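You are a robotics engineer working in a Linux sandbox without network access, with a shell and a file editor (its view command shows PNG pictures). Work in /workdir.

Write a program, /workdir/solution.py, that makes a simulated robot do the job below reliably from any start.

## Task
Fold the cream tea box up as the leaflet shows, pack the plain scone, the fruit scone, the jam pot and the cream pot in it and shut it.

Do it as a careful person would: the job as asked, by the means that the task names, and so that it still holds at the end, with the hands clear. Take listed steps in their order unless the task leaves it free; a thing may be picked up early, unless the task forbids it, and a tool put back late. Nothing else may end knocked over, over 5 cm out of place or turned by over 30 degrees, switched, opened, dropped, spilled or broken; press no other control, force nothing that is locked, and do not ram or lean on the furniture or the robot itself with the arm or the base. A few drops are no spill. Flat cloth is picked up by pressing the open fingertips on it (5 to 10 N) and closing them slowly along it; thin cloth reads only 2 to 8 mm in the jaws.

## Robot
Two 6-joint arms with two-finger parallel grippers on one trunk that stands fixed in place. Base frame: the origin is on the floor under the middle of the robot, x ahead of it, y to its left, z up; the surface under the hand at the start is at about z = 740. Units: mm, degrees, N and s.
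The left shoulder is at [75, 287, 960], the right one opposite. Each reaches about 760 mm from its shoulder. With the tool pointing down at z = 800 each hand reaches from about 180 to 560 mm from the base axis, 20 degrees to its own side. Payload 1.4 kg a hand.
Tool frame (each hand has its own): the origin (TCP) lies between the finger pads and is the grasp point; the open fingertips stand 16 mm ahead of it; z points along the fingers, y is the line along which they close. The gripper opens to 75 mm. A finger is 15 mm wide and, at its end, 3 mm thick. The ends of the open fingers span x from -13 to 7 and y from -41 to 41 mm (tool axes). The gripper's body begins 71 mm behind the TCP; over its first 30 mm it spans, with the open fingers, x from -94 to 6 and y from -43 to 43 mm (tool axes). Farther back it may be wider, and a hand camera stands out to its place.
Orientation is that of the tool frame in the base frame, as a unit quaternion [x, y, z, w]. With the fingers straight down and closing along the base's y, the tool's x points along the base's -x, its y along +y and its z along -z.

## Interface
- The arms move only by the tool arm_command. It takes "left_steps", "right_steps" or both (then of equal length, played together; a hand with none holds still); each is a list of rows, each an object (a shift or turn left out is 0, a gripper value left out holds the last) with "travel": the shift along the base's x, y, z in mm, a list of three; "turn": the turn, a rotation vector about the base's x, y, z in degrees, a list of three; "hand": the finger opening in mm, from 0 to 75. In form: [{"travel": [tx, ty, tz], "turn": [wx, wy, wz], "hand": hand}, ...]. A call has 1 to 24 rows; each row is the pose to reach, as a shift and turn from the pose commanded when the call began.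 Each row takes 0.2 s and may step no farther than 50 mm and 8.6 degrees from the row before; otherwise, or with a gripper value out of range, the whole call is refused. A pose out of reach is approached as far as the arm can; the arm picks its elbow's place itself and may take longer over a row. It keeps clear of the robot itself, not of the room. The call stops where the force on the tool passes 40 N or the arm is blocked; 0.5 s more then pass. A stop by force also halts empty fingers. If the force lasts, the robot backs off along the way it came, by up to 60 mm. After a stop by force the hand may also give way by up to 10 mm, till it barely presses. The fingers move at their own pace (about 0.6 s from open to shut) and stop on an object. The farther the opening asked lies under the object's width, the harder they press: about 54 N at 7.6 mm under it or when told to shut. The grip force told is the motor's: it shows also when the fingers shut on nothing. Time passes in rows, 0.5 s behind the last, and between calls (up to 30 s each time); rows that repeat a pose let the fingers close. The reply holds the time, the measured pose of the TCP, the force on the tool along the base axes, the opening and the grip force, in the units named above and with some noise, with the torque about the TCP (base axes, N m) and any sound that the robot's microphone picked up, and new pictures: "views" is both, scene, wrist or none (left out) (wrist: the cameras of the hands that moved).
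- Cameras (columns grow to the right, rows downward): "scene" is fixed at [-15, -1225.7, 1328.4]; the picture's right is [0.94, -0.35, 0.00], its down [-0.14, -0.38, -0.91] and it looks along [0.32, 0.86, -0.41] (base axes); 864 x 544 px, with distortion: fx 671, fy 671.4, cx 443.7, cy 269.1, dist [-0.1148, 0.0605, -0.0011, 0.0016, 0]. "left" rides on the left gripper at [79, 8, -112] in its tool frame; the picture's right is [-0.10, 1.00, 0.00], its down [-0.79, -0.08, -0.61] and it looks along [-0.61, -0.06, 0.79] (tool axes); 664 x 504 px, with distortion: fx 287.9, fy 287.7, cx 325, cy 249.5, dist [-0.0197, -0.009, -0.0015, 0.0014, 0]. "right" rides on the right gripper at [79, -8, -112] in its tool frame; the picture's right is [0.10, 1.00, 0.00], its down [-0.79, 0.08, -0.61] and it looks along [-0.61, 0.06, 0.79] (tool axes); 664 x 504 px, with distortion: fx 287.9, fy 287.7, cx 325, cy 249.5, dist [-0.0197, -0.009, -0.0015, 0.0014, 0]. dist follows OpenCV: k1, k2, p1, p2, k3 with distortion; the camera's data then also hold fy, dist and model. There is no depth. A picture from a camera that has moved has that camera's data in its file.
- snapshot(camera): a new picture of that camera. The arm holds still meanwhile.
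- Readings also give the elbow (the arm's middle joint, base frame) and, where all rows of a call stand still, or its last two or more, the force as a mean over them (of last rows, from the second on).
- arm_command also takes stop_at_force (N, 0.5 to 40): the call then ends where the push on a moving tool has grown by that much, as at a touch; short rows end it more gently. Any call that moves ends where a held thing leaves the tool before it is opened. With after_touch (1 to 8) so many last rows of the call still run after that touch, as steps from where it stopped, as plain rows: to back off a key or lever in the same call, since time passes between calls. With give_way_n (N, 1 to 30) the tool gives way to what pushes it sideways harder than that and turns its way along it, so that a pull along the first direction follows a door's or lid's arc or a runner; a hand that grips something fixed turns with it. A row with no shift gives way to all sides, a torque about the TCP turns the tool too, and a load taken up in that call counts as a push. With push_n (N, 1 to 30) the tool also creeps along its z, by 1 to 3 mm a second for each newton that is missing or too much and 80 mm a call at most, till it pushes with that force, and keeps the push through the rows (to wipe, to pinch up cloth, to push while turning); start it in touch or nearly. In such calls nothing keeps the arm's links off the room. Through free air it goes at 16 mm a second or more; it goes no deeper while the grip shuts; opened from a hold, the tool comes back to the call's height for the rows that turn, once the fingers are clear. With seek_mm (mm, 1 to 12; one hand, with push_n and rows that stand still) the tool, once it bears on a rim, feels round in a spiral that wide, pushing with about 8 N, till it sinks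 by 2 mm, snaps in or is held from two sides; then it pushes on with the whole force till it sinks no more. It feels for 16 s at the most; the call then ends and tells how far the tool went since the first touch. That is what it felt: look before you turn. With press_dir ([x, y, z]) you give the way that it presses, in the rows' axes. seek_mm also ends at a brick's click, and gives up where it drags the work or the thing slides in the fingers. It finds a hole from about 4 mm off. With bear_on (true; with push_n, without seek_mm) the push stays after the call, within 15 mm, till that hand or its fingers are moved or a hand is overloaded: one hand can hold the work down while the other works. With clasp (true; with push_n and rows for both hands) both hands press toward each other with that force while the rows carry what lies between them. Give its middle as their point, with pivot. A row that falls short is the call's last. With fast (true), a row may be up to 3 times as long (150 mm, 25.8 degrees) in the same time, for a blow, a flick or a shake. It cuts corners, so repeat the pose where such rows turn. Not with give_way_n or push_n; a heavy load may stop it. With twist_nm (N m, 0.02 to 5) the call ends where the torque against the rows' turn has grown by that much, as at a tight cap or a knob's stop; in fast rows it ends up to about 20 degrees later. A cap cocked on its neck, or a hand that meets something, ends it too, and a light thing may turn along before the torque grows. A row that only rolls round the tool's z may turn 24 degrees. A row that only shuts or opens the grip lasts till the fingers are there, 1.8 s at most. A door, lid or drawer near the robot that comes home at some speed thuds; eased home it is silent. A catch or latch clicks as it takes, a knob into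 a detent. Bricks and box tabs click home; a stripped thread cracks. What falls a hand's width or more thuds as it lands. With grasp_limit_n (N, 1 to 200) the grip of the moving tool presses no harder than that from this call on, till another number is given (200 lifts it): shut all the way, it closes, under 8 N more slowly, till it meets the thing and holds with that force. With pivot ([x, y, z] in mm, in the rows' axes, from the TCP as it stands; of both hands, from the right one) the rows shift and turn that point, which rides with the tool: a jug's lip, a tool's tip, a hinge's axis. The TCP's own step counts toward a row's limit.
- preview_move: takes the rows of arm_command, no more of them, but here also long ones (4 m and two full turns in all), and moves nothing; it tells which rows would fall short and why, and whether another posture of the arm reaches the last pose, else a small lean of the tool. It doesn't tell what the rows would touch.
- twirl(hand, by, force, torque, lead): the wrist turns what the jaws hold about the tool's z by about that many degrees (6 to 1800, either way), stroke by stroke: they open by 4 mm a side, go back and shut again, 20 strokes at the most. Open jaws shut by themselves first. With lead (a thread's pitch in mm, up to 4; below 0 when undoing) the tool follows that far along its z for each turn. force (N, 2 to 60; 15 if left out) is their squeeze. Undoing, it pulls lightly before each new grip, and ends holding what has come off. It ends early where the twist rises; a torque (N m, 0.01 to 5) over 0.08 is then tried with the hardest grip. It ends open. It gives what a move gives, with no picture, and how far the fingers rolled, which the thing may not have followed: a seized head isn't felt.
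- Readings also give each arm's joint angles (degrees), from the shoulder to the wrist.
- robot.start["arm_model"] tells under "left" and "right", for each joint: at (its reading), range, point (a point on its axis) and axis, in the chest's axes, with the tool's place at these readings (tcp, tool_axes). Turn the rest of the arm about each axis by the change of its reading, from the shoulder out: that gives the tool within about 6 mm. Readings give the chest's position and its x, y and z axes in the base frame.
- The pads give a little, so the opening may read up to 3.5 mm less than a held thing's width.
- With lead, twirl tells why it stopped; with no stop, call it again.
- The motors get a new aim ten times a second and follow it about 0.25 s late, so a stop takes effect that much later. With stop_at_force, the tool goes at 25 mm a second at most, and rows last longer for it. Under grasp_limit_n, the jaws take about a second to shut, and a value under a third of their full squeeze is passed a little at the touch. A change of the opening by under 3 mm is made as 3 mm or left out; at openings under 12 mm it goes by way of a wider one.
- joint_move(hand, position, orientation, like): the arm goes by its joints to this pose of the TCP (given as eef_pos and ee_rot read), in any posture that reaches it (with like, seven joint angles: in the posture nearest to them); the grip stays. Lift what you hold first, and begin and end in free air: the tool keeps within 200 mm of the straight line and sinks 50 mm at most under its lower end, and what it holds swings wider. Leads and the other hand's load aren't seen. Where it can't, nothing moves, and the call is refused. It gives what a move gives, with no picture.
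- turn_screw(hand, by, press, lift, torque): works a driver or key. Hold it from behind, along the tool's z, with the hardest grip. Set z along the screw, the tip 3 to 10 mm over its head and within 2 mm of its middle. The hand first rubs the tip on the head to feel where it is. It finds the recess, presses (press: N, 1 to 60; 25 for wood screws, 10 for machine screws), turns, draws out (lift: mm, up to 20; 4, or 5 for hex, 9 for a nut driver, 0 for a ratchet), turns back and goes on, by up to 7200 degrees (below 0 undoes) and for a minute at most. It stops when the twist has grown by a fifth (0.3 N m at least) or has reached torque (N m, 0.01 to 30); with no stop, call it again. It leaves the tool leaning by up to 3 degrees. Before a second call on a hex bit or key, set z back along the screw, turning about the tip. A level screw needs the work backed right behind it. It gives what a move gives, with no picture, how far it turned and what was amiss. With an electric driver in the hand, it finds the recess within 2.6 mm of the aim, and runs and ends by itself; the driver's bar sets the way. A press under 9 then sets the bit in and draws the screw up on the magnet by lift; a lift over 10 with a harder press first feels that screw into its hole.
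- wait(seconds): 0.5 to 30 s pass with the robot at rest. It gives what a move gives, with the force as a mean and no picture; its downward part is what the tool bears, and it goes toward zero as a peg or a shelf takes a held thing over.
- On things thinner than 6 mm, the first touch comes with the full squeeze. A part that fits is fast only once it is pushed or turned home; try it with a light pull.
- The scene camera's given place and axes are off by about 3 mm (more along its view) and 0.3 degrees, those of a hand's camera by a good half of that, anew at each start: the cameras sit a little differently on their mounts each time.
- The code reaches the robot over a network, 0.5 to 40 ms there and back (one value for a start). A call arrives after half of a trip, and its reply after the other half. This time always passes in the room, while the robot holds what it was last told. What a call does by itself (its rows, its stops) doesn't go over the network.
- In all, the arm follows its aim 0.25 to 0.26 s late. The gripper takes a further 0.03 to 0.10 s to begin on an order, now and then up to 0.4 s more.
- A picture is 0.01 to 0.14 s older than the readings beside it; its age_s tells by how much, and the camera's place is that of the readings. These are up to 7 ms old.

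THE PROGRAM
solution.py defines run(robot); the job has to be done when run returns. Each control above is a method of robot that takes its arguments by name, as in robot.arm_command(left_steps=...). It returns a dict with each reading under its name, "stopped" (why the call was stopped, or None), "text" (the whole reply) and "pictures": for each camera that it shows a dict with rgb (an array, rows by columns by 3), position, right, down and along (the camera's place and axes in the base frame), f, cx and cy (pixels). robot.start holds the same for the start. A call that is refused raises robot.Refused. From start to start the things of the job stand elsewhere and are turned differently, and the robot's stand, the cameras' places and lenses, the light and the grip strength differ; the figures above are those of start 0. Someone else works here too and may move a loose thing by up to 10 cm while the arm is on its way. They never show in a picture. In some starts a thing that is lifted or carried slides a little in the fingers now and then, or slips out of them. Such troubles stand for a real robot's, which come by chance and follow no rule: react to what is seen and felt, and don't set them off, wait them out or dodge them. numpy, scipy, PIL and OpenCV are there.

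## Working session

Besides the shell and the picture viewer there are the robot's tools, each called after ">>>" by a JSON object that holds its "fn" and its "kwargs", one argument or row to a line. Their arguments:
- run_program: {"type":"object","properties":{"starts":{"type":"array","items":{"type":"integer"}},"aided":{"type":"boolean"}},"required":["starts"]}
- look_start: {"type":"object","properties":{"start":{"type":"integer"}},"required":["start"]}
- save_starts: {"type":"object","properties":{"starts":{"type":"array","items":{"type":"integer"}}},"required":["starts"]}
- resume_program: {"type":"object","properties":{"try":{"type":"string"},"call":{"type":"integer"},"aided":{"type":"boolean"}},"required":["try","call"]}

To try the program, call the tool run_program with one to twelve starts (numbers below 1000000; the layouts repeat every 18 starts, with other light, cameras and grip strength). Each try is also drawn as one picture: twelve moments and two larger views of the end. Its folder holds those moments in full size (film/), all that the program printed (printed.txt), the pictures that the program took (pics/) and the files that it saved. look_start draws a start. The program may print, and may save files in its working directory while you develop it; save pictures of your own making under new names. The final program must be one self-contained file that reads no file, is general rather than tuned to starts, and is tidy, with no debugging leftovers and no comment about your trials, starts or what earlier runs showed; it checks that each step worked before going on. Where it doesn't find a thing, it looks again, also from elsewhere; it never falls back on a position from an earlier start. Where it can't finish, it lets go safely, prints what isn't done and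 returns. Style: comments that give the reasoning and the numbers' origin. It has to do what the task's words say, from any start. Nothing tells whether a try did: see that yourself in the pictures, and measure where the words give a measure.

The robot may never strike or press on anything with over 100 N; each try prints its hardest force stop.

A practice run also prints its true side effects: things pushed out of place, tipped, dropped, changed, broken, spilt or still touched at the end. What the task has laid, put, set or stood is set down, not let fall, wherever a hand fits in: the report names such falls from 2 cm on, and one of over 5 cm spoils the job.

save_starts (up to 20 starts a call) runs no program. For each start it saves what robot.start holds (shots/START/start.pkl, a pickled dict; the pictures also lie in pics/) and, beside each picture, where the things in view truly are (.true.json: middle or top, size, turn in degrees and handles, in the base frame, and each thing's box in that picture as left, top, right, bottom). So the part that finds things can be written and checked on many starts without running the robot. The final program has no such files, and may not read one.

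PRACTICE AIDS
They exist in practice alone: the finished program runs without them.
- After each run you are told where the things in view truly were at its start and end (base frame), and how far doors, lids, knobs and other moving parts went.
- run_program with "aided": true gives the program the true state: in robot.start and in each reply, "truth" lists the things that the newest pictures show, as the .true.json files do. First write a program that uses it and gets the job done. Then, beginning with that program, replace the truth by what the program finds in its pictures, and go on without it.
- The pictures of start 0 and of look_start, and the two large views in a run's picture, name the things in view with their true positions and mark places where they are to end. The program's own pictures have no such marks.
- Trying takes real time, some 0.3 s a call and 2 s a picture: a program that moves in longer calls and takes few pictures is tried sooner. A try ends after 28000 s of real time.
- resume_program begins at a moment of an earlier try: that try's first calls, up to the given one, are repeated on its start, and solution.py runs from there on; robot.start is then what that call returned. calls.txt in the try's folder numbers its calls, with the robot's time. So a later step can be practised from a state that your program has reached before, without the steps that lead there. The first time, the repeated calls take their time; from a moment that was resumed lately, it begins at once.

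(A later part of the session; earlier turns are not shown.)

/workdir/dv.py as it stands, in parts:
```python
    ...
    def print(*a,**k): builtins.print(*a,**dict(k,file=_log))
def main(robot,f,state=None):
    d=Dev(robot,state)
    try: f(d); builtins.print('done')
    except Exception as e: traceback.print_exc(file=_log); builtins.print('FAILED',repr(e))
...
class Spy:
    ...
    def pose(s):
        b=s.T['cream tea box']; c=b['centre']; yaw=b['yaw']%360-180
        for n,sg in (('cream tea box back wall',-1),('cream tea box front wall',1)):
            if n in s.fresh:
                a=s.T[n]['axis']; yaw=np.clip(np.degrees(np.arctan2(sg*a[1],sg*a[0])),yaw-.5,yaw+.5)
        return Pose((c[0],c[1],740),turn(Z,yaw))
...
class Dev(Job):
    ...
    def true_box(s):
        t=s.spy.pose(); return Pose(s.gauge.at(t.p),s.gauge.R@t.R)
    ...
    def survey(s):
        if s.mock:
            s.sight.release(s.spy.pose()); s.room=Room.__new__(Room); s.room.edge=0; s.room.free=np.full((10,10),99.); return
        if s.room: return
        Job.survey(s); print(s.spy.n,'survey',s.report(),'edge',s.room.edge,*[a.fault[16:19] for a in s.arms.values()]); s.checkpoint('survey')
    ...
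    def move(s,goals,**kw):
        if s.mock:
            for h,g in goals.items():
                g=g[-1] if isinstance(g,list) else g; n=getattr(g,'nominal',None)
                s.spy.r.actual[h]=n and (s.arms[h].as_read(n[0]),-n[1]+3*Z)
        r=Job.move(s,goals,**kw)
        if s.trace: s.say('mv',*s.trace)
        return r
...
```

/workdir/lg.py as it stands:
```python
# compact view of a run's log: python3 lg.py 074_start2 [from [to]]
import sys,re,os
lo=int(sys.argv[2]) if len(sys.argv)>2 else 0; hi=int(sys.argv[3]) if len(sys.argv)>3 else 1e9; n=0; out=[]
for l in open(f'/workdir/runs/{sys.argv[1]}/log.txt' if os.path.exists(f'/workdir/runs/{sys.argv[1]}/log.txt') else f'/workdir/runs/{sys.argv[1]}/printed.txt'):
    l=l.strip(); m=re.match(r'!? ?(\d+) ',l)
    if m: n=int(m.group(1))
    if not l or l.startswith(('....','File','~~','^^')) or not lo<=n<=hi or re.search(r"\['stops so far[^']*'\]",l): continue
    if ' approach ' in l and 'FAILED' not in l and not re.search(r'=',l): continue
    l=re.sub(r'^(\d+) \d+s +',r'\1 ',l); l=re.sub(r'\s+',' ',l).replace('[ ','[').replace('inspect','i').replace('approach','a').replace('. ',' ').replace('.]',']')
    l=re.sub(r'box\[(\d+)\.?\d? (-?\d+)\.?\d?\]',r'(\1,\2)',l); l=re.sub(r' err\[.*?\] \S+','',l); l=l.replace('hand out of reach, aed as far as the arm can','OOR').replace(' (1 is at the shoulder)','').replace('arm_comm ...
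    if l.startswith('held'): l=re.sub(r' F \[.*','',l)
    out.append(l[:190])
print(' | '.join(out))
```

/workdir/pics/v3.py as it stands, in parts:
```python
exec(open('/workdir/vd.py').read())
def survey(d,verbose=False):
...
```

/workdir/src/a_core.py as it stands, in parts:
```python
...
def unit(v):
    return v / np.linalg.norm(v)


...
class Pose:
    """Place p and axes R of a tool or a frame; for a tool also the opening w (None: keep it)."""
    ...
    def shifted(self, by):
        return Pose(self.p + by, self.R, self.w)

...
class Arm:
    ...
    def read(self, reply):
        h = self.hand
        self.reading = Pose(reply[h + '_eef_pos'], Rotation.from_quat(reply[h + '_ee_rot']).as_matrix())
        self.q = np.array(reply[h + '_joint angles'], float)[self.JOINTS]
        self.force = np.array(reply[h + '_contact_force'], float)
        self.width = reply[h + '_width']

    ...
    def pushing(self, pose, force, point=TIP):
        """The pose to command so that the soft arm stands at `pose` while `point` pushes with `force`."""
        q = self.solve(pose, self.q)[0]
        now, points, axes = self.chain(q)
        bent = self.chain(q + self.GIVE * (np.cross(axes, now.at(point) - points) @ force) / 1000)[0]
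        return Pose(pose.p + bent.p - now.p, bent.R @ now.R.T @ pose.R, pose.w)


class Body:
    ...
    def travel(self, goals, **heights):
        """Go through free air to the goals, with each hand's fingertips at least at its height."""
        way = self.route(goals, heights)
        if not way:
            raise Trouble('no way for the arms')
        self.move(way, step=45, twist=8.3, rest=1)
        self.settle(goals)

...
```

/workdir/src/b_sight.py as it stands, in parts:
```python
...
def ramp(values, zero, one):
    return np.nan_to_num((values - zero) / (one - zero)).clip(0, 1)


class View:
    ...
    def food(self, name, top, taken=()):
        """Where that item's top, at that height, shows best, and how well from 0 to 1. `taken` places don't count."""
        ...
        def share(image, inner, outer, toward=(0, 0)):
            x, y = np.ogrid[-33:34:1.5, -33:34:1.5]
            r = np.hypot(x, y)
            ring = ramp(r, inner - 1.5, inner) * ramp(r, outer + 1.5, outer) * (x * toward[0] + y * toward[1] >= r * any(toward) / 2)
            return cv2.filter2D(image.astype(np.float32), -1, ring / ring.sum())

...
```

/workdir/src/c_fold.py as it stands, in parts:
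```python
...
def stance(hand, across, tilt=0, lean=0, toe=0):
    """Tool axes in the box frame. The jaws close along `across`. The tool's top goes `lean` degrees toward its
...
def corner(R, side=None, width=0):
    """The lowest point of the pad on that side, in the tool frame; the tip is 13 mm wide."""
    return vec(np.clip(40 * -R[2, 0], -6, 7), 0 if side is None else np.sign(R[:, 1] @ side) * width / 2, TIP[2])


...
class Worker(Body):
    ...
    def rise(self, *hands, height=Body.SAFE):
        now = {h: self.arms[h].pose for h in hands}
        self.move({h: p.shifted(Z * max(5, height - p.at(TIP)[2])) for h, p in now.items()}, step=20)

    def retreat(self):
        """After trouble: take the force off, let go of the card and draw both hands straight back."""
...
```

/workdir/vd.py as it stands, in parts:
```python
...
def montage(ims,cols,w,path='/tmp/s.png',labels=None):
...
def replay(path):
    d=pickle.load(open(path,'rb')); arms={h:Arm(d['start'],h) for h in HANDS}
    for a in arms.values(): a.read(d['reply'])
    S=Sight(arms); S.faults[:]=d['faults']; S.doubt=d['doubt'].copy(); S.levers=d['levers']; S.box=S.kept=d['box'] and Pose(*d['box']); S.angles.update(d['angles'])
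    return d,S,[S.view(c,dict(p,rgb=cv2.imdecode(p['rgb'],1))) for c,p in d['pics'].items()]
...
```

>>> {"fn": "run_program", "kwargs": {
  "starts": [110,113,116,123,119],
  "aided": true
}}

```text
start 110: the program ran to its end; ended at 191 s after 157 calls; force stops 0; side effects: none; picture: runs/078_start110/film.png
truly, at the start (base frame, mm): cream tea box middle [458.0, 111.0, 741.0], turned 142.0 degrees; plain scone middle [541.0, 491.0, 760.0], turned 151.0 degrees; cream tea box inside top [457.0, 109.0, 743.0], turned 142.0 degrees; fruit scone middle [620.0, 447.0, 760.0], turned -169.0 degrees; jam pot middle [561.0, -283.0, 760.0], turned 177.0 degrees; cream pot middle [555.0, -373.0, 759.0], turned 177.0 degrees; cream tea box right side middle [374.0, 175.0, 741.0], turned to 0.0 degrees (shut 90.0, open 0.0); cream tea box right front ear middle [443.0, 264.0, 741.0], turned to 0.0 degrees (shut 90.0, open 0.0); cream tea box right back ear middle [307.0, 88.0, 741.0], turned to 0.0 degrees (shut 90.0, open 0.0); cream tea box front wall middle [525.0, 198.0, 741.0], turned to -0.0 degrees (shut 90.0, open 0.0); cream tea box wall top middle [541.0, 218.0, 741.0], turned to -0.0 degrees (shut 90.0, open 0.0); cream tea box back wall middle [390.0, 23.0, 741.0], turned to -0.0 degrees (shut 90.0, open 0.0); cream tea box inner wall middle [556.0, 237.0, 741.0], turned to 0.0 degrees (shut 90.0, open 0.0); cream tea box right lid wing middle [247.0, -4.0, 741.0], turned to 0.0 degrees (shut 90.0, open 0.0); cream tea box left side middle [541.0, 46.0, 741.0], turned to 0.0 degrees (shut 90.0, open 0.0); cream tea box lid middle [325.0, -60.0, 741.0], turned to -0.0 degrees (shut 90.0, open 0.0)
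truly, at the end (base frame, mm): cream tea box middle [413.0, 70.0, 741.0], turned 174.0 degrees; plain scone middle [457.0, 97.0, 758.0], turned 87.0 degrees; cream tea box inside top [413.0, 69.0, 743.0], turned 174.0 degrees; fruit scone middle [386.0, 105.0, 758.0], turned 135.0 degrees; jam pot middle [442.0, 33.0, 758.0], turned 178.0 degrees; cream pot middle [378.0, 43.0, 757.0], turned -171.0 degrees; cream tea box right side middle [308.0, 82.0, 742.0], turned to 0.6 degrees (shut 90.0, open 0.0); cream tea box back wall middle [401.0, -40.0, 742.0], turned to 0.0 degrees (shut 90.0, open 0.0); cream tea box right back ear middle [296.0, -28.0, 742.0], turned to 0.4 degrees (shut 90.0, open 0.0); cream tea box left side middle [518.0, 59.0, 742.0], turned to 0.4 degrees (shut 90.0, open 0.0); cream tea box front wall middle [425.0, 180.0, 742.0], turned to 0.1 degrees (shut 90.0, open 0.0); cream tea box left back ear middle [506.0, -51.0, 742.0], turned to 0.4 degrees (shut 90.0, open 0.0); cream tea box right front ear middle [321.0, 194.0, 742.0], turned to 0.0 degrees (shut 90.0, open 0.0); cream tea box wall top middle [428.0, 205.0, 742.0], turned to -0.0 degrees (shut 90.0, open 0.0); cream tea box lid middle [389.0, -145.0, 742.0], turned to -0.0 degrees (shut 90.0, open 0.0); cream tea box inner wall middle [431.0, 229.0, 742.0], turned to -0.0 degrees (shut 90.0, open 0.0)
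truly, parts that move: cream tea box right side turns from 90 (shut) to 0 (open) degrees: 0 at the start, 0 to 0.6 on the way, 0.6 at the end; cream tea box right front ear turns from 90 (shut) to 0 (open) degrees: 0 at the start, 0 to 0 on the way, 0 at the end; cream tea box right back ear turns from 90 (shut) to 0 (open) degrees: 0 at the start, 0 to 0.4 on the way, 0.4 at the end; cream tea box front wall turns from 90 (shut) to 0 (open) degrees: -0 at the start, -0 to 0.1 on the way, 0.1 at the end; cream tea box wall top turns from 90 (shut) to 0 (open) degrees: -0 at the start, -0 to -0 on the way, -0 at the end; cream tea box back wall turns from 90 (shut) to 0 (open) degrees: -0 at the start, -0 to -0 on the way, 0 at the end; cream tea box inner wall turns from 90 (shut) to 0 (open) degrees: 0 at the start, 0 to 0 on the way, -0 at the end; cream tea box right lid wing turns from 90 (shut) to 0 (open) degrees: 0 at the start, 0 to 0.1 on the way, 0.1 at the end
done

start 113: the program ran to its end; ended at 14 s after 16 calls; force stops 0; side effects: none; picture: runs/078_start113/film.png
truly, at the start (base frame, mm): cream tea box middle [485.0, -126.0, 741.0], turned -176.0 degrees; plain scone middle [474.0, 262.0, 760.0], turned 147.0 degrees; cream tea box inside top [485.0, -128.0, 743.0], turned -176.0 degrees; fruit scone middle [550.0, 213.0, 760.0], turned -173.0 degrees; jam pot middle [330.0, -477.0, 760.0], turned -113.0 degrees; cream pot middle [413.0, -512.0, 759.0], turned -113.0 degrees; cream tea box right back ear middle [387.0, -242.0, 741.0], turned to 0.0 degrees (shut 90.0, open 0.0); cream tea box right side middle [379.0, -133.0, 741.0], turned to 0.0 degrees (shut 90.0, open 0.0); cream tea box right lid wing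 middle [403.0, -351.0, 741.0], turned to 0.0 degrees (shut 90.0, open 0.0); cream tea box back wall middle [492.0, -237.0, 741.0], turned to -0.0 degrees (shut 90.0, open 0.0); scone tray middle [512.0, 237.0, 745.0], turned -123.0 degrees; cream tea box right front ear middle [372.0, -20.0, 741.0], turned to -0.0 degrees (shut 90.0, open 0.0); cream tea box lid middle [498.0, -342.0, 741.0], turned to 0.0 degrees (shut 90.0, open 0.0); cream tea box front wall middle [478.0, -15.0, 741.0], turned to -0.0 degrees (shut 90.0, open 0.0); preserves tray middle [372.0, -494.0, 745.0], turned -113.0 degrees; cream tea box left back ear middle [597.0, -229.0, 741.0], turned to 0.0 degrees (shut 90.0, open 0.0)
truly, at the end (base frame, mm): cream tea box middle [485.0, -126.0, 741.0], turned -176.0 degrees; plain scone middle [474.0, 262.0, 760.0], turned 147.0 degrees; cream tea box inside top [485.0, -128.0, 743.0], turned -176.0 degrees; fruit scone middle [550.0, 213.0, 760.0], turned -173.0 degrees; jam pot middle [330.0, -477.0, 760.0], turned -113.0 degrees; cream pot middle [413.0, -512.0, 759.0], turned -113.0 degrees; cream tea box right back ear middle [387.0, -242.0, 741.0], turned to 0.0 degrees (shut 90.0, open 0.0); cream tea box right side middle [379.0, -133.0, 741.0], turned to 0.0 degrees (shut 90.0, open 0.0); cream tea box back wall middle [492.0, -237.0, 741.0], turned to -0.0 degrees (shut 90.0, open 0.0); cream tea box inner wall middle [475.0, 34.0, 741.0], turned to 0.0 degrees (shut 90.0, open 0.0); scone tray middle [512.0, 237.0, 745.0], turned -123.0 degrees; cream tea box right lid wing middle [403.0, -351.0, 741.0], turned to 0.0 degrees (shut 90.0, open 0.0); cream tea box wall top middle [476.0, 9.0, 741.0], turned to -0.0 degrees (shut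 90.0, open 0.0); cream tea box right front ear middle [372.0, -20.0, 741.0], turned to -0.0 degrees (shut 90.0, open 0.0); cream tea box front wall middle [478.0, -15.0, 741.0], turned to -0.0 degrees (shut 90.0, open 0.0); cream tea box lid middle [498.0, -342.0, 741.0], turned to 0.0 degrees (shut 90.0, open 0.0)
truly, parts that move: cream tea box right back ear turns from 90 (shut) to 0 (open) degrees: 0 at the start, 0 to 0 on the way, 0 at the end; cream tea box right side turns from 90 (shut) to 0 (open) degrees: 0 at the start, 0 to 0 on the way, 0 at the end; cream tea box right lid wing turns from 90 (shut) to 0 (open) degrees: 0 at the start, 0 to 0 on the way, 0 at the end; cream tea box back wall turns from 90 (shut) to 0 (open) degrees: -0 at the start, -0 to -0 on the way, -0 at the end; cream tea box right front ear turns from 90 (shut) to 0 (open) degrees: -0 at the start, -0 to -0 on the way, -0 at the end; cream tea box lid turns from 90 (shut) to 0 (open) degrees: 0 at the start, 0 to 0 on the way, 0 at the end; cream tea box front wall turns from 90 (shut) to 0 (open) degrees: -0 at the start, -0 to -0 on the way, -0 at the end; cream tea box left back ear turns from 90 (shut) to 0 (open) degrees: 0 at the start, 0 to 0 on the way, 0 at the end
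FAILED Trouble('no way for the arms')

start 116: the program ran to its end; ended at 195 s after 215 calls; force stops 0; side effects: none; picture: runs/078_start116/film.png
truly, at the start (base frame, mm): cream tea box middle [409.0, -40.0, 741.0], turned 176.0 degrees; plain scone middle [533.0, 341.0, 760.0], turned 171.0 degrees; cream tea box inside top [409.0, -42.0, 743.0], turned 176.0 degrees; fruit scone middle [622.0, 327.0, 760.0], turned -149.0 degrees; jam pot middle [615.0, -461.0, 760.0], turned 111.0 degrees; cream pot middle [531.0, -493.0, 759.0], turned 111.0 degrees; cream tea box lid flap middle [389.0, -357.0, 741.0], turned to 0.0 degrees (shut 90.0, open 0.0); cream tea box right lid wing middle [299.0, -253.0, 741.0], turned to 0.0 degrees (shut 90.0, open 0.0); cream tea box lid middle [395.0, -256.0, 741.0], turned to -0.0 degrees (shut 90.0, open 0.0); cream tea box left lid wing middle [491.0, -265.0, 741.0], turned to 0.0 degrees (shut 90.0, open 0.0); scone tray middle [578.0, 334.0, 745.0], turned -99.0 degrees; preserves tray middle [573.0, -477.0, 745.0], turned 111.0 degrees; cream tea box right back ear middle [297.0, -143.0, 741.0], turned to 0.0 degrees (shut 90.0, open 0.0); cream tea box back wall middle [402.0, -151.0, 741.0], turned to -0.0 degrees (shut 90.0, open 0.0); cream tea box inner wall middle [420.0, 119.0, 741.0], turned to 0.0 degrees (shut 90.0, open 0.0); cream tea box right front ear middle [311.0, 79.0, 741.0], turned to -0.0 degrees (shut 90.0, open 0.0)
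truly, at the end (base frame, mm): cream tea box middle [405.0, 19.0, 741.0], turned 180.0 degrees; plain scone middle [442.0, 52.0, 758.0], turned 130.0 degrees; cream tea box inside top [405.0, 17.0, 743.0], turned 180.0 degrees; fruit scone middle [376.0, 53.0, 758.0], turned 172.0 degrees; jam pot middle [615.0, -461.0, 760.0], turned 111.0 degrees; cream pot middle [531.0, -493.0, 759.0], turned 111.0 degrees; cream tea box right front ear middle [299.0, 132.0, 742.0], turned to 0.0 degrees (shut 90.0, open 0.0); cream tea box lid flap middle [404.0, -298.0, 742.0], turned to 0.4 degrees (shut 90.0, open 0.0); cream tea box wall top middle [405.0, 154.0, 742.0], turned to -0.0 degrees (shut 90.0, open 0.0); cream tea box inner wall middle [405.0, 179.0, 742.0], turned to -0.0 degrees (shut 90.0, open 0.0); cream tea box front wall middle [405.0, 130.0, 742.0], turned to 0.1 degrees (shut 90.0, open 0.0); cream tea box right lid wing middle [308.0, -200.0, 742.0], turned to 0.5 degrees (shut 90.0, open 0.0); cream tea box lid middle [404.0, -197.0, 741.0], turned to -0.0 degrees (shut 90.0, open 0.0); cream tea box right side middle [299.0, 19.0, 742.0], turned to 0.2 degrees (shut 90.0, open 0.0); cream tea box left lid wing middle [500.0, -200.0, 742.0], turned to 0.4 degrees (shut 90.0, open 0.0); cream tea box left front ear middle [510.0, 132.0, 742.0], turned to 0.0 degrees (shut 90.0, open 0.0)
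truly, parts that move: cream tea box lid flap turns from 90 (shut) to 0 (open) degrees: 0 at the start, 0 to 0.4 on the way, 0.4 at the end; cream tea box right lid wing turns from 90 (shut) to 0 (open) degrees: 0 at the start, 0 to 0.5 on the way, 0.5 at the end; cream tea box lid turns from 90 (shut) to 0 (open) degrees: -0 at the start, -0 to -0 on the way, -0 at the end; cream tea box left lid wing turns from 90 (shut) to 0 (open) degrees: 0 at the start, 0 to 0.4 on the way, 0.4 at the end; cream tea box right back ear turns from 90 (shut) to 0 (open) degrees: 0 at the start, 0 to 0.3 on the way, 0.3 at the end; cream tea box back wall turns from 90 (shut) to 0 (open) degrees: -0 at the start, -0 to -0 on the way, 0 at the end; cream tea box inner wall turns from 90 (shut) to 0 (open) degrees: 0 at the start, 0 to 0 on the way, -0 at the end; cream tea box right front ear turns from 90 (shut) to 0 (open) degrees: -0 at the start, -0 to -0 on the way, 0 at the end
FAILED Trouble('could not pack the jam pot')

start 123: the program ran to its end; ended at 196 s after 185 calls; force stops 0; side effects: none; picture: runs/078_start123/film.png
truly, at the start (base frame, mm): cream tea box middle [349.0, 75.0, 741.0], turned -160.0 degrees; plain scone middle [282.0, 422.0, 760.0], turned 167.0 degrees; cream tea box inside top [350.0, 74.0, 743.0], turned -160.0 degrees; fruit scone middle [370.0, 402.0, 760.0], turned -153.0 degrees; jam pot middle [317.0, -351.0, 760.0], turned -123.0 degrees; cream pot middle [392.0, -400.0, 759.0], turned -123.0 degrees; cream tea box front wall middle [312.0, 180.0, 741.0], turned to -0.0 degrees (shut 90.0, open 0.0); cream tea box wall top middle [304.0, 203.0, 741.0], turned to 0.0 degrees (shut 90.0, open 0.0); cream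 tea box left front ear middle [411.0, 217.0, 741.0], turned to -0.0 degrees (shut 90.0, open 0.0); cream tea box inner wall middle [296.0, 226.0, 741.0], turned to 0.0 degrees (shut 90.0, open 0.0); cream tea box left side middle [449.0, 111.0, 741.0], turned to 0.0 degrees (shut 90.0, open 0.0); cream tea box right front ear middle [212.0, 146.0, 741.0], turned to -0.0 degrees (shut 90.0, open 0.0); cream tea box right back ear middle [287.0, -64.0, 741.0], turned to 0.0 degrees (shut 90.0, open 0.0); cream tea box right side middle [250.0, 40.0, 741.0], turned to 0.0 degrees (shut 90.0, open 0.0); cream tea box right lid wing middle [333.0, -163.0, 741.0], turned to 0.0 degrees (shut 90.0, open 0.0); cream tea box back wall middle [387.0, -29.0, 741.0], turned to -0.0 degrees (shut 90.0, open 0.0)
truly, at the end (base frame, mm): cream tea box middle [369.0, 57.0, 741.0], turned -171.0 degrees; plain scone middle [400.0, 97.0, 758.0], turned 113.0 degrees; cream tea box inside top [369.0, 55.0, 743.0], turned -171.0 degrees; fruit scone middle [336.0, 86.0, 758.0], turned 158.0 degrees; jam pot middle [407.0, 30.0, 758.0], turned -92.0 degrees; cream pot middle [341.0, 19.0, 757.0], turned -87.0 degrees; cream tea box right side middle [265.0, 41.0, 742.0], turned to 0.2 degrees (shut 90.0, open 0.0); cream tea box back wall middle [386.0, -52.0, 741.0], turned to 0.0 degrees (shut 90.0, open 0.0); cream tea box right back ear middle [282.0, -68.0, 742.0], turned to 0.1 degrees (shut 90.0, open 0.0); cream tea box left side middle [473.0, 73.0, 742.0], turned to 0.1 degrees (shut 90.0, open 0.0); cream tea box front wall middle [352.0, 167.0, 742.0], turned to 0.2 degrees (shut 90.0, open 0.0); cream tea box left back ear middle [490.0, -35.0, 742.0], turned to 0.2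 degrees (shut 90.0, open 0.0); cream tea box right front ear middle [247.0, 152.0, 742.0], turned to 0.0 degrees (shut 90.0, open 0.0); cream tea box wall top middle [348.0, 191.0, 742.0], turned to -0.0 degrees (shut 90.0, open 0.0); cream tea box lid middle [402.0, -157.0, 741.0], turned to -0.0 degrees (shut 90.0, open 0.0); cream tea box inner wall middle [344.0, 215.0, 742.0], turned to -0.0 degrees (shut 90.0, open 0.0)
truly, parts that move: cream tea box front wall turns from 90 (shut) to 0 (open) degrees: -0 at the start, -0 to 0.2 on the way, 0.2 at the end; cream tea box wall top turns from 90 (shut) to 0 (open) degrees: 0 at the start, 0 to 0 on the way, -0 at the end; cream tea box left front ear turns from 90 (shut) to 0 (open) degrees: -0 at the start, -0 to -0 on the way, 0 at the end; cream tea box inner wall turns from 90 (shut) to 0 (open) degrees: 0 at the start, 0 to 0 on the way, -0 at the end; cream tea box left side turns from 90 (shut) to 0 (open) degrees: 0 at the start, 0 to 0.1 on the way, 0.1 at the end; cream tea box right front ear turns from 90 (shut) to 0 (open) degrees: -0 at the start, -0 to -0 on the way, 0 at the end; cream tea box right back ear turns from 90 (shut) to 0 (open) degrees: 0 at the start, 0 to 0.1 on the way, 0.1 at the end; cream tea box right side turns from 90 (shut) to 0 (open) degrees: 0 at the start, 0 to 0.2 on the way, 0.2 at the end
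done

start 119: the program ran to its end; ended at 210 s after 220 calls; force stops 0; side effects: none; picture: runs/078_start119/film.png
truly, at the start (base frame, mm): cream tea box middle [479.0, 52.0, 741.0], turned 150.0 degrees; plain scone middle [481.0, 409.0, 760.0], turned -23.0 degrees; cream tea box inside top [478.0, 51.0, 743.0], turned 150.0 degrees; fruit scone middle [398.0, 444.0, 760.0], turned 17.0 degrees; jam pot middle [559.0, -417.0, 760.0], turned -16.0 degrees; cream pot middle [585.0, -331.0, 759.0], turned -16.0 degrees; cream tea box right side middle [388.0, 106.0, 741.0], turned to 0.0 degrees (shut 90.0, open 0.0); cream tea box right back ear middle [333.0, 10.0, 741.0], turned to 0.0 degrees (shut 90.0, open 0.0); cream tea box right front ear middle [445.0, 203.0, 741.0], turned to -0.0 degrees (shut 90.0, open 0.0); preserves tray middle [572.0, -374.0, 745.0], turned -16.0 degrees; cream tea box lid flap middle [319.0, -222.0, 741.0], turned to 0.0 degrees (shut 90.0, open 0.0); cream tea box back wall middle [423.0, -43.0, 741.0], turned to -0.0 degrees (shut 90.0, open 0.0); cream tea box front wall middle [535.0, 148.0, 741.0], turned to -0.0 degrees (shut 90.0, open 0.0); cream tea box right lid wing middle [286.0, -88.0, 741.0], turned to 0.0 degrees (shut 90.0, open 0.0); cream tea box wall top middle [548.0, 169.0, 741.0], turned to 0.0 degrees (shut 90.0, open 0.0); cream tea box inner wall middle [560.0, 190.0, 741.0], turned to 0.0 degrees (shut 90.0, open 0.0)
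truly, at the end (base frame, mm): cream tea box middle [410.0, 28.0, 741.0], turned 174.0 degrees; plain scone middle [450.0, 58.0, 758.0], turned -78.0 degrees; cream tea box inside top [410.0, 26.0, 743.0], turned 174.0 degrees; fruit scone middle [383.0, 65.0, 758.0], turned -47.0 degrees; jam pot middle [559.0, -417.0, 760.0], turned -16.0 degrees; cream pot middle [585.0, -331.0, 759.0], turned -16.0 degrees; cream tea box right front ear middle [316.0, 150.0, 742.0], turned to 0.0 degrees (shut 90.0, open 0.0); cream tea box lid flap middle [379.0, -288.0, 742.0], turned to 0.2 degrees (shut 90.0, open 0.0); cream tea box front wall middle [421.0, 138.0, 742.0], turned to 0.1 degrees (shut 90.0, open 0.0); cream tea box wall top middle [423.0, 163.0, 742.0], turned to -0.0 degrees (shut 90.0, open 0.0); cream tea box inner wall middle [426.0, 187.0, 742.0], turned to -0.0 degrees (shut 90.0, open 0.0); cream tea box right side middle [305.0, 38.0, 742.0], turned to 0.3 degrees (shut 90.0, open 0.0); cream tea box lid middle [389.0, -188.0, 741.0], turned to 0.0 degrees (shut 90.0, open 0.0); cream tea box right lid wing middle [293.0, -181.0, 742.0], turned to 0.2 degrees (shut 90.0, open 0.0); cream tea box left lid wing middle [484.0, -200.0, 742.0], turned to 0.4 degrees (shut 90.0, open 0.0); cream tea box left front ear middle [526.0, 129.0, 742.0], turned to 0.0 degrees (shut 90.0, open 0.0)
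truly, parts that move: cream tea box right side turns from 90 (shut) to 0 (open) degrees: 0 at the start, 0 to 0.3 on the way, 0.3 at the end; cream tea box right back ear turns from 90 (shut) to 0 (open) degrees: 0 at the start, 0 to 0.3 on the way, 0.2 at the end; cream tea box right front ear turns from 90 (shut) to 0 (open) degrees: -0 at the start, -0 to -0 on the way, 0 at the end; cream tea box lid flap turns from 90 (shut) to 0 (open) degrees: 0 at the start, 0 to 0.2 on the way, 0.2 at the end; cream tea box back wall turns from 90 (shut) to 0 (open) degrees: -0 at the start, -0 to -0 on the way, -0 at the end; cream tea box front wall turns from 90 (shut) to 0 (open) degrees: -0 at the start, -0 to 0.1 on the way, 0.1 at the end; cream tea box right lid wing turns from 90 (shut) to 0 (open) degrees: 0 at the start, 0 to 0.2 on the way, 0.2 at the end; cream tea box wall top turns from 90 (shut) to 0 (open) degrees: 0 at the start, 0 to 0 on the way, -0 at the end
FAILED Trouble('could not pack the jam pot')
```

```bash
cd /workdir; python3 lg.py 078_start116 80 125 | cut -c1-1500; echo; python3 lg.py 078_start119 105 150 | cut -c1-900; echo; python3 lg.py 078_start113 | cut -c1-600; echo;  grep -h "bear" runs/078_start*/log.txt | awk '{$1="";print}' | sed 's/bear z//; s/tilt//' | tr -s ' ' | tr '\n' '|' | cut -c1-2500
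```

```text
80 see jam p None 0.18 | 83 see jam p None 0.25 | 86 see jam p None 0.06 | 89 see jam p None 0.00 | 94 see jam p None 0.00 | 97 see jam p None 0.00 | 100 see jam p None 0.00 | 103 see jam p None 0.00 | pack the jam pot: the jam pot is not to be seen | 108 see jam p None 0.18 | 111 see jam p None 0.23 | 114 see jam p None 0.22 | 117 see jam p None 0.00 | 122 see jam p None 0.00 | 125 see jam p None 0.00

105 see jam p None 0.00 | 108 see jam p None 0.00 | pack the jam pot: the jam pot is not to be seen | 113 see jam p None 0.00 | 116 see jam p None 0.38 | 119 see jam p None 0.00 | 122 see jam p None 0.00 | 127 see jam p None 0.00 | 130 see jam p None 0.00 | 133 see jam p None 0.00 | 136 see jam p None 0.00 | pack the jam pot: the jam pot is not to be seen | 141 see jam p None 0.00 | 144 see jam p None 0.39 | 147 see jam p None 0.00 | 150 see jam p None 0.00

12 survey (481,-118) 4.8 edge 249 [-1.6 -0.1 2.1] [1.3 0.2 -0.6] | 12 SLIDE [396 8] | ! 13 preview_move ["left hand would fall short: row 3, 4 (row 3: the arm can't take that pose from this posture; short by 24.0 mm and 1.0 degrees; no clear posture reaches the last pose from | ! 14 preview_move ["left hand would fall short: row 5, 6 (row 5: the arm can't take that pose from this posture; short by 21.0 mm and 0.0 degrees; no clear posture reaches the last pose from | ! 15 preview_move ["left hand would fall short: row 5, 6 (row 5: the arm can't take that pose from this posture; short by 17.0 m

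 71 w 39.5 [ 7. 0. -17.] 1| 74 w 39.5 [ 6. -3. -18.] 0| 73 w 39.5 [ 6. -3. -17.] 0| 37 w 39.5 [ 6. -3. -18.] 0| 28 w 38.1 [ 6. -1. -10.] 0| 70 w 42.0 [ 3. 1. -4.] 0| 72 w 42.0 [ 5. -3. -9.] 1| 71 w 42.0 [ 6. -3. -8.] 1| 36 w 42.0 [ 5. -3. -7.] 0| 25 w 42.0 [ 5. -2. -7.] 0| 72 w 38.9 [ 6. 2. -8.] 0| 74 w 38.9 [ 7. 0. -8.] 1| 218 w 38.9 [ 6. -0. -6.] 1| 221 w 38.9 [-1. 2. -9.] 1| 75 w 38.6 [ 1. 2. -9.] 1| 75 w 38.9 [ 1. 1. -8.] 1| 37 w 38.6 [ 2. 0. -8.] 1| 26 w 38.6 [ 2. 1. -8.] 1| 73 w 46.8 [ 8. -1. -6.] 0| 74 w 46.8 [ 8. -1. -7.] 0| 219 w 46.8 [ 8. -2. -6.] 0| 219 w 46.8 [ 2. 1. -8.] 1| 75 w 46.8 [ 3. 1. -8.] 1| 75 w 46.8 [ 4. 1. -8.] 1| 39 w 46.8 [ 3. 1. -9.] 1| 25 w 46.8 [ 3. 1. -8.] 1| 72 w 43.5 [ 4. 2. -6.] 0| 77 w 43.5 [ 4. -0. -8.] 1| 76 w 43.5 [ 5. 1. -7.] 1| 40 w 43.5 [ 3. 1. -7.] 1| 28 w 43.5 [ 4. 1. -7.] 1| 71 w 43.1 [ 4. 5. -6.] 0| 73 w 43.1 [ 4. -0. -8.] 1| 73 w 43.1 [ 4. 1. -8.] 1| 38 w 43.1 [ 3. 1. -7.] 1| 25 w 43.1 [ 4. 2. -7.] 0| 73 w 41.5 [ 4. 5. -6.] 0| 76 w 41.5 [ 6. 1. -7.] 1| 75 w 41.5 [ 5. 2. -8.] 1| 39 w 41.5 [ 5. 2. -7.] 1| 26 w 41.5 [ 6. 2. -8.] 1| 73 w 42.2 [ 3. 4. -5.] 0| 76 w 42.2 [ 4. -0. -7.] 1| 76 w 42.2 [ 4. 0. -7.] 1| 38 w 42.2 [ 4. 1. -7.] 1| 26 w 42.2 [ 4. 1. -7.] 1| 76 w 41.5 [ 3. 3. -7.] 0| 77 w 41.5 [ 3. 2. -6.] 1| 77 w 41.5 [ 3. 2. -6.] 1| 40 w 41.5 [ 3. 3. -6.] 1| 28 w 41.5 [ 3. 2. -6.] 1| 76 w 42.5 [ 5. 4. -7.] 0| 76 w 42.5 [ 5. 2. -7.] 0| 76 w 42.5 [ 4. 2. -7.] 0| 39 w 42.5 [ 5. 3. -7.] 0| 27 w 42.5 [ 4. 3. -8.] 0| 74 w 38.9 [ 1. 0. -6.] 0| 74 w 38.9 [ 1. -0. -6.] 1| 218 w 38.9 [ 1. -1. -5.] 1| 220 w 38.9 [ 0. 4. -6.] 0| 76 w 38.9 [ 0. 2. -6.] 1| 76 w 38.9 [ 1. 2. -6.] 1| 37 w 38.9 [ 1. 1. -6.] 1| 26 w 38.9 [ 1. 1. -6.] 1| 73 w 47.0 [-1. -1. -6.] 0| 75 w 47.0 [-0. -1. -6.] 1| 218 w 47.0 [-1. 1. -5.] 1| 220 w 47.0 [-2. 3. -7.] 0|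 75 w 47.0 [-1. 2. -7.] 1| 74 w 47.0 [ 0. 1. -7.] 1| 37 w 47.0 [ 1. 1. -8.] 1| 25 w 47.0 [ 0. 0. -8.] 1|
```

```bash
cd /workdir; for s in 110 123 119 116; do grep -h "survey\|SLIDE\|inspect" runs/078_start$s/log.txt | sed 's/ err.*//; s/edge.*//; s/inspect *\[[0-9 ]*\]//' | tr -s ' ' | tr '\n' '|'; echo; done; python3 lg.py 078_start110 55 85 | cut -c1-900
cat > /tmp/c.py <<'E'
exec(open('/workdir/vd.py').read())
ims=[]
for r,f in (('116','0080'),('116','0083'),('119','0113'),('119','0116')):
    d,S,V=replay(f'runs/078_start{r}/look_{f}.pkl'); v=V[0]; ims.append(v.rgb.clip(0,255).astype(np.uint8)[100:400,130:530])
montage(ims,4,400)
E
python3 /tmp/c.py
```

```text
12 survey box[443.3 114.3] -37.0|12 14s SLIDE [396. 74.]|23 28s box[403.4 80.8] -17.8|23 28s SLIDE [396. 74.]|34 43s box[400.5 74. ] -11.0|34 43s SLIDE [396. 74.]|45 57s box[398.1 73.8] -6.5|45 57s SLIDE [396. 74.]|56 70s box[398.8 74.3] -5.5|
12 survey box[348. 74.6] 20.0|12 12s SLIDE [396. 56.]|23 25s box[353.9 54.8] 13.0|23 25s SLIDE [396. 56.]|34 39s box[358.4 54.8] 11.9|34 39s SLIDE [396. 56.]|45 53s box[360.9 54.6] 10.9|45 53s SLIDE [396. 56.]|56 66s box[367.6 55. ] 9.2|
12 survey box[474.3 51.1] -30.7|12 14s SLIDE [396. 26.]|23 28s box[419. 30.6] -10.9|23 28s SLIDE [396. 26.]|34 42s box[404.6 26.3] -5.9|
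12 survey box[403. -44.5] -5.0|12 14s SLIDE [396. 26.]|23 27s box[399.6 14.3] -1.5|
56 i [85 77] (398,74) -5.5 | 61 see plain [514 492 745] 0.91 | 61 CARRY plain scone | 65 see plain [515 494 745] 0.93 | 67 see plain [515 493 745] 0.91 | 70 bear z 71 w 39.5 [7 0 -17] tilt 1 | 71 bear z 74 w 39.5 [6 -3 -18] tilt 0 | 74 carry [85 78] (397,73) -5.8 | 75 bear z 73 w 39.5 [6 -3 -17] tilt 0 | 76 bear z 37 w 39.5 [6 -3 -18] tilt 0 | 77 bear z 28 w 38.1 [6 -1 -10] tilt 0 | 80 see plain [440 99 743] 0.93 | 83 see fruit [593 448 745] 0.84
```

View /tmp/s.png

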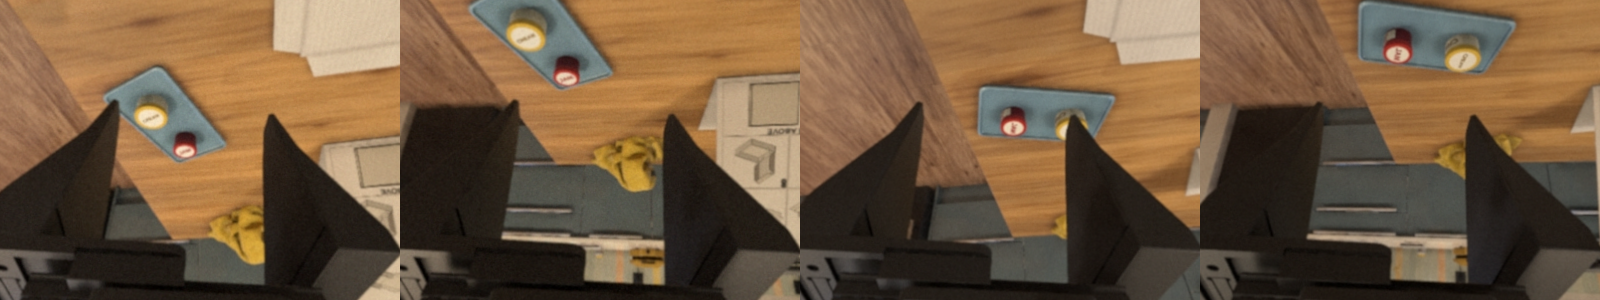

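```bash
cd /workdir; python3 - <<'E'
p='src/b_sight.py'; s=open(p).read()
s=s.replace('''** 0.25
''','''** 0.25
            if 'jam' in name:
                # From afar the rim blurs away, but nothing else on the table is red.
                score = np.maximum(score, 0.56 * np.tanh(6 * share(ramp(hue, 0.76, 0.66), 0, radius + 2)))
''')
open(p,'w').write(s)
E
cat > /tmp/c.py <<'E'
exec(open('/workdir/vd.py').read())
for r,f in (('116','0080'),('116','0083'),('119','0113'),('119','0116'),('119','0119'),('119','0127'),('119','0130'),('119','0133'),('119','0136')):
    d,S,V=replay(f'runs/078_start{r}/look_{f}.pkl'); print(*V[0].food('jam pot',775),end=' | ')
E
python3 /tmp/c.py
cat > solution.py <<'E'
def run(robot):
    exec(open('/workdir/dv.py').read(),globals())
    def f(d):
        d.survey()
        spots = {'left': vec(-10, 40, CARD), 'right': vec(-10, -205, CARD)}
        def trial(tag,way,Rf,press,drag,w=0):
            R={h:Rf(h) for h in HANDS}; box=d.true_box(); goal=box.shifted(way)
            on=lambda b,h:Pose(b.at(spots[h])-R[h]@corner(R[h]),R[h],w)
            d.move({h:on(box,h).shifted(15*Z) for h in HANDS},step=30,twist=8,rest=2)
            f0={h:a.force.copy() for h,a in d.arms.items()}
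            d.move({h:[on(box,h),a.pushing(on(box,h),-press*Z,corner(R[h]))] for h,a in d.arms.items()},step=9,rest=2)
            p0={h:a.pose.at(corner(R[h])) for h,a in d.arms.items()}; f1={h:a.force.copy() for h,a in d.arms.items()}
            d.move({h:a.pushing(on(goal,h),drag*unit(way)-press*Z,corner(R[h])) for h,a in d.arms.items()},step=9,rest=2)
            b=d.true_box()
            print(tag,way[:2],'box',(b.p-box.p)[:2],f'{b.yaw-box.yaw:.1f}',*[f"{h[0]} {a.pose.at(corner(R[h]))-p0[h]} z0 {p0[h][2]-740:.1f} Fz0 {f1[h][2]-f0[h][2]:.1f} F{a.force-f0[h]}" for h,a in d.arms.items()])
            d.move({h:a.pose for h,a in d.arms.items()}); d.rise(*HANDS,height=TABLE+20)
        d.travel({h:Pose(d.box.at(spots[h])+70*Z,stance(h,X,0,15),0) for h in HANDS})
        for tag,Rf,press,drag in (('A',lambda h:stance(h,X,0,15),5,4),('B',lambda h:stance(h,X,0,0),5,4),('C',lambda h:stance(h,X,0,15),10,7),('D',lambda h:stance(h,X,0,30),5,4),('E',lambda h:stance(h,Y,0,0),5,4),('F',lambda h:stance(h,Y,0,15),5,4),('G',lambda h:stance(h,X,6,15),5,4)):
            for way in (vec(35,0,0),vec(-35,0,0)):
                if way[0]<0 and d.true_box().p[0]<375: continue
                try: trial(tag,way,Rf,press,drag)
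                except Trouble as e: print(tag,e); d.retreat()
    main(robot,f)
E
```

```text
[ 568.88 -466.42  775.  ] 0.55510795 | [ 564.42 -461.98  775.  ] 0.55694234 | [ 526.79 -413.93  775.  ] 0.5443341 | [ 522.36 -410.94  775.  ] 0.54964054 | [ 529.72 -413.71  775.  ] 0.5436212 | [ 173.88 -716.12  775.  ] 0.0 | [ 173.88 -716.12  775.  ] 0.0 | [ 173.88 -716.12  775.  ] 0.0 | [345.28  65.55 775.  ] 0.00036823264 | 
```

>>> {"fn": "run_program", "kwargs": {
  "starts": [123],
  "aided": true
}}

```text
start 123: the program ran to its end; ended at 109 s after 79 calls; force stops 0; side effects: none; picture: runs/079_start123/film.png
truly, at the start (base frame, mm): cream tea box middle [349.0, 75.0, 741.0], turned -160.0 degrees; plain scone middle [282.0, 422.0, 760.0], turned 167.0 degrees; cream tea box inside top [350.0, 74.0, 743.0], turned -160.0 degrees; fruit scone middle [370.0, 402.0, 760.0], turned -153.0 degrees; jam pot middle [317.0, -351.0, 760.0], turned -123.0 degrees; cream pot middle [392.0, -400.0, 759.0], turned -123.0 degrees; cream tea box front wall middle [312.0, 180.0, 741.0], turned to -0.0 degrees (shut 90.0, open 0.0); cream tea box wall top middle [304.0, 203.0, 741.0], turned to 0.0 degrees (shut 90.0, open 0.0); cream tea box left front ear middle [411.0, 217.0, 741.0], turned to -0.0 degrees (shut 90.0, open 0.0); cream tea box inner wall middle [296.0, 226.0, 741.0], turned to 0.0 degrees (shut 90.0, open 0.0); cream tea box left side middle [449.0, 111.0, 741.0], turned to 0.0 degrees (shut 90.0, open 0.0); cream tea box right front ear middle [212.0, 146.0, 741.0], turned to -0.0 degrees (shut 90.0, open 0.0); cream tea box right back ear middle [287.0, -64.0, 741.0], turned to 0.0 degrees (shut 90.0, open 0.0); cream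 tea box right side middle [250.0, 40.0, 741.0], turned to 0.0 degrees (shut 90.0, open 0.0); cream tea box right lid wing middle [333.0, -163.0, 741.0], turned to 0.0 degrees (shut 90.0, open 0.0); cream tea box back wall middle [387.0, -29.0, 741.0], turned to -0.0 degrees (shut 90.0, open 0.0)
truly, at the end (base frame, mm): cream tea box middle [403.0, 65.0, 742.0], turned -168.0 degrees; plain scone middle [282.0, 422.0, 760.0], turned 167.0 degrees; cream tea box inside top [404.0, 63.0, 743.0], turned -168.0 degrees; fruit scone middle [370.0, 402.0, 760.0], turned -153.0 degrees; jam pot middle [317.0, -351.0, 760.0], turned -123.0 degrees; cream pot middle [392.0, -400.0, 759.0], turned -123.0 degrees; cream tea box lid middle [449.0, -146.0, 741.0], turned to 0.0 degrees (shut 90.0, open 0.0); cream tea box front wall middle [380.0, 173.0, 742.0], turned to 0.0 degrees (shut 90.0, open 0.0); cream tea box right lid wing middle [356.0, -170.0, 742.0], turned to 0.3 degrees (shut 90.0, open 0.0); cream tea box wall top middle [375.0, 198.0, 742.0], turned to 0.0 degrees (shut 90.0, open 0.0); cream tea box back wall middle [427.0, -43.0, 742.0], turned to -0.0 degrees (shut 90.0, open 0.0); cream tea box right side middle [300.0, 43.0, 742.0], turned to 0.2 degrees (shut 90.0, open 0.0); cream tea box lid flap middle [471.0, -245.0, 742.0], turned to 0.5 degrees (shut 90.0, open 0.0); cream tea box right front ear middle [276.0, 153.0, 742.0], turned to 0.0 degrees (shut 90.0, open 0.0); cream tea box left lid wing middle [544.0, -129.0, 742.0], turned to 0.6 degrees (shut 90.0, open 0.0); cream tea box inner wall middle [369.0, 221.0, 742.0], turned to 0.0 degrees (shut 90.0, open 0.0)
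truly, parts that move: cream tea box front wall turns from 90 (shut) to 0 (open) degrees: -0 at the start, -0 to -0 on the way, 0 at the end; cream tea box wall top turns from 90 (shut) to 0 (open) degrees: 0 at the start, 0 to 0 on the way, 0 at the end; cream tea box left front ear turns from 90 (shut) to 0 (open) degrees: -0 at the start, -0 to -0 on the way, 0 at the end; cream tea box inner wall turns from 90 (shut) to 0 (open) degrees: 0 at the start, 0 to 0 on the way, 0 at the end; cream tea box left side turns from 90 (shut) to 0 (open) degrees: 0 at the start, 0 to 0.2 on the way, 0.2 at the end; cream tea box right front ear turns from 90 (shut) to 0 (open) degrees: -0 at the start, -0 to -0 on the way, 0 at the end; cream tea box right back ear turns from 90 (shut) to 0 (open) degrees: 0 at the start, 0 to 0 on the way, 0 at the end; cream tea box right side turns from 90 (shut) to 0 (open) degrees: 0 at the start, 0 to 0.2 on the way, 0.2 at the end
done
```

```bash
cd /workdir; cat runs/079_start123/log.txt | tr -s ' ' | cut -c1-220
```

```text
12 survey box[347.9 74.5] 19.9 err[0. 0.] 0.0 edge 204 [-0.8 -0.5 2.4] [ 0.9 0.2 -0.7]
A [35. 0.] box [25. -1.] 0.0 l [55.1 -5.3 1.3] z0 3.3 Fz0 9.0 F[-2.8 0. -0.7] r [56.7 6. 1.3] z0 1.1 Fz0 8.1 F[-1.3 -0.2 1.1]
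B [35. 0.] box [29. -1.] -2.4 l [49.3 -4. 0.5] z0 3.1 Fz0 8.3 F[-1.1 -0.9 3.8] r [49. 2.7 0.3] z0 1.5 Fz0 4.1 F[-2.4 -0.7 3.8]
B [-35. 0.] box [-25. -0.] -0.7 l [-33.2 -0.8 -0.1] z0 2.9 Fz0 7.8 F[ 5. -0.9 9.9] r [-38. -0.4 -0.1] z0 1.2 Fz0 8.8 F[ 0.4 -1.4 9.7]
C [35. 0.] box [39. 0.] 0.0 l [69.6 -7.7 1.8] z0 1.7 Fz0 16.3 F[-2.7 2.1 2.8] r [75. 6.9 2.9] z0 -0.1 Fz0 14.0 F[-1.5 -1.9 2.7]
C [-35. 0.] box [-29. 1.] -1.1 l [-42.2 1.4 -1.4] z0 1.2 Fz0 13.7 F[ 6.2 -0.9 15.8] r [-46.5 -2.4 -1.7] z0 -0.3 Fz0 12.4 F[ 5.7 -0.1 14.2]
D [35. 0.] box [26. -2.] 0.0 l [54.3 -1.1 1.5] z0 2.4 Fz0 6.8 F[-2.2 -0.3 0.9] r [57.9 1.1 1.8] z0 0.5 Fz0 8.4 F[-2.6 -0.6 0.9]
D [-35. 0.] box [-26. -0.] 0.0 l [-36.7 1.3 -0.1] z0 2.0 Fz0 8.4 F[1.8 1.1 9.7] r [-38.8 -1.3 -0.2] z0 -0.2 Fz0 9.2 F[ 3.4 -0.6 10.5]
E [35. 0.] box [31. -1.] 0.6 l [47.5 -1.7 -0.1] z0 2.4 Fz0 7.9 F[-4.8 1.7 4.5] r [51.4 2.4 0.1] z0 1.2 Fz0 4.7 F[0.3 0.3 7. ]
E [-35. 0.] box [-33. -0.] -1.1 l [-41.5 0.4 0.8] z0 1.8 Fz0 7.9 F[ 1.8 1.2 10. ] r [-47.3 -1.8 1.1] z0 0.8 Fz0 7.5 F[-0.4 -1.3 6.6]
F [35. 0.] box [29. -3.] -1.3 l [54.1 -5.7 1. ] z0 2.5 Fz0 9.4 F[-1.6 0.3 0.8] r [58.7 4. 2.6] z0 0.9 Fz0 8.3 F[0.6 2.5 0.6]
F [-35. 0.] box [-22. 1.] -0.6 l [-31.7 -1.3 -0.5] z0 2.2 Fz0 10.2 F[ 3.9 1. 12.6] r [-37.6 0. -0.7] z0 1.2 Fz0 4.2 F[3.3 0.5 9.3]
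G [35. 0.] box [38. -3.] 0.0 l [47.1 -3.8 -0.2] z0 2.5 Fz0 5.0 F[ 0.4 -1.1 5.3] r [57.9 6.1 0.5] z0 1.0 Fz0 4.6 F[0.1 0.6 0.2]
G [-35. 0.] box [-29. -1.] -1.2 l [-36.7 -0.8 -0.1] z0 2.0 Fz0 7.1 F[ 3.1 -0.6 10.4] r [-42.7 -1.5 -0.1] z0 0.7 Fz0 4.9 F[7.5 2.1 5.9]
```

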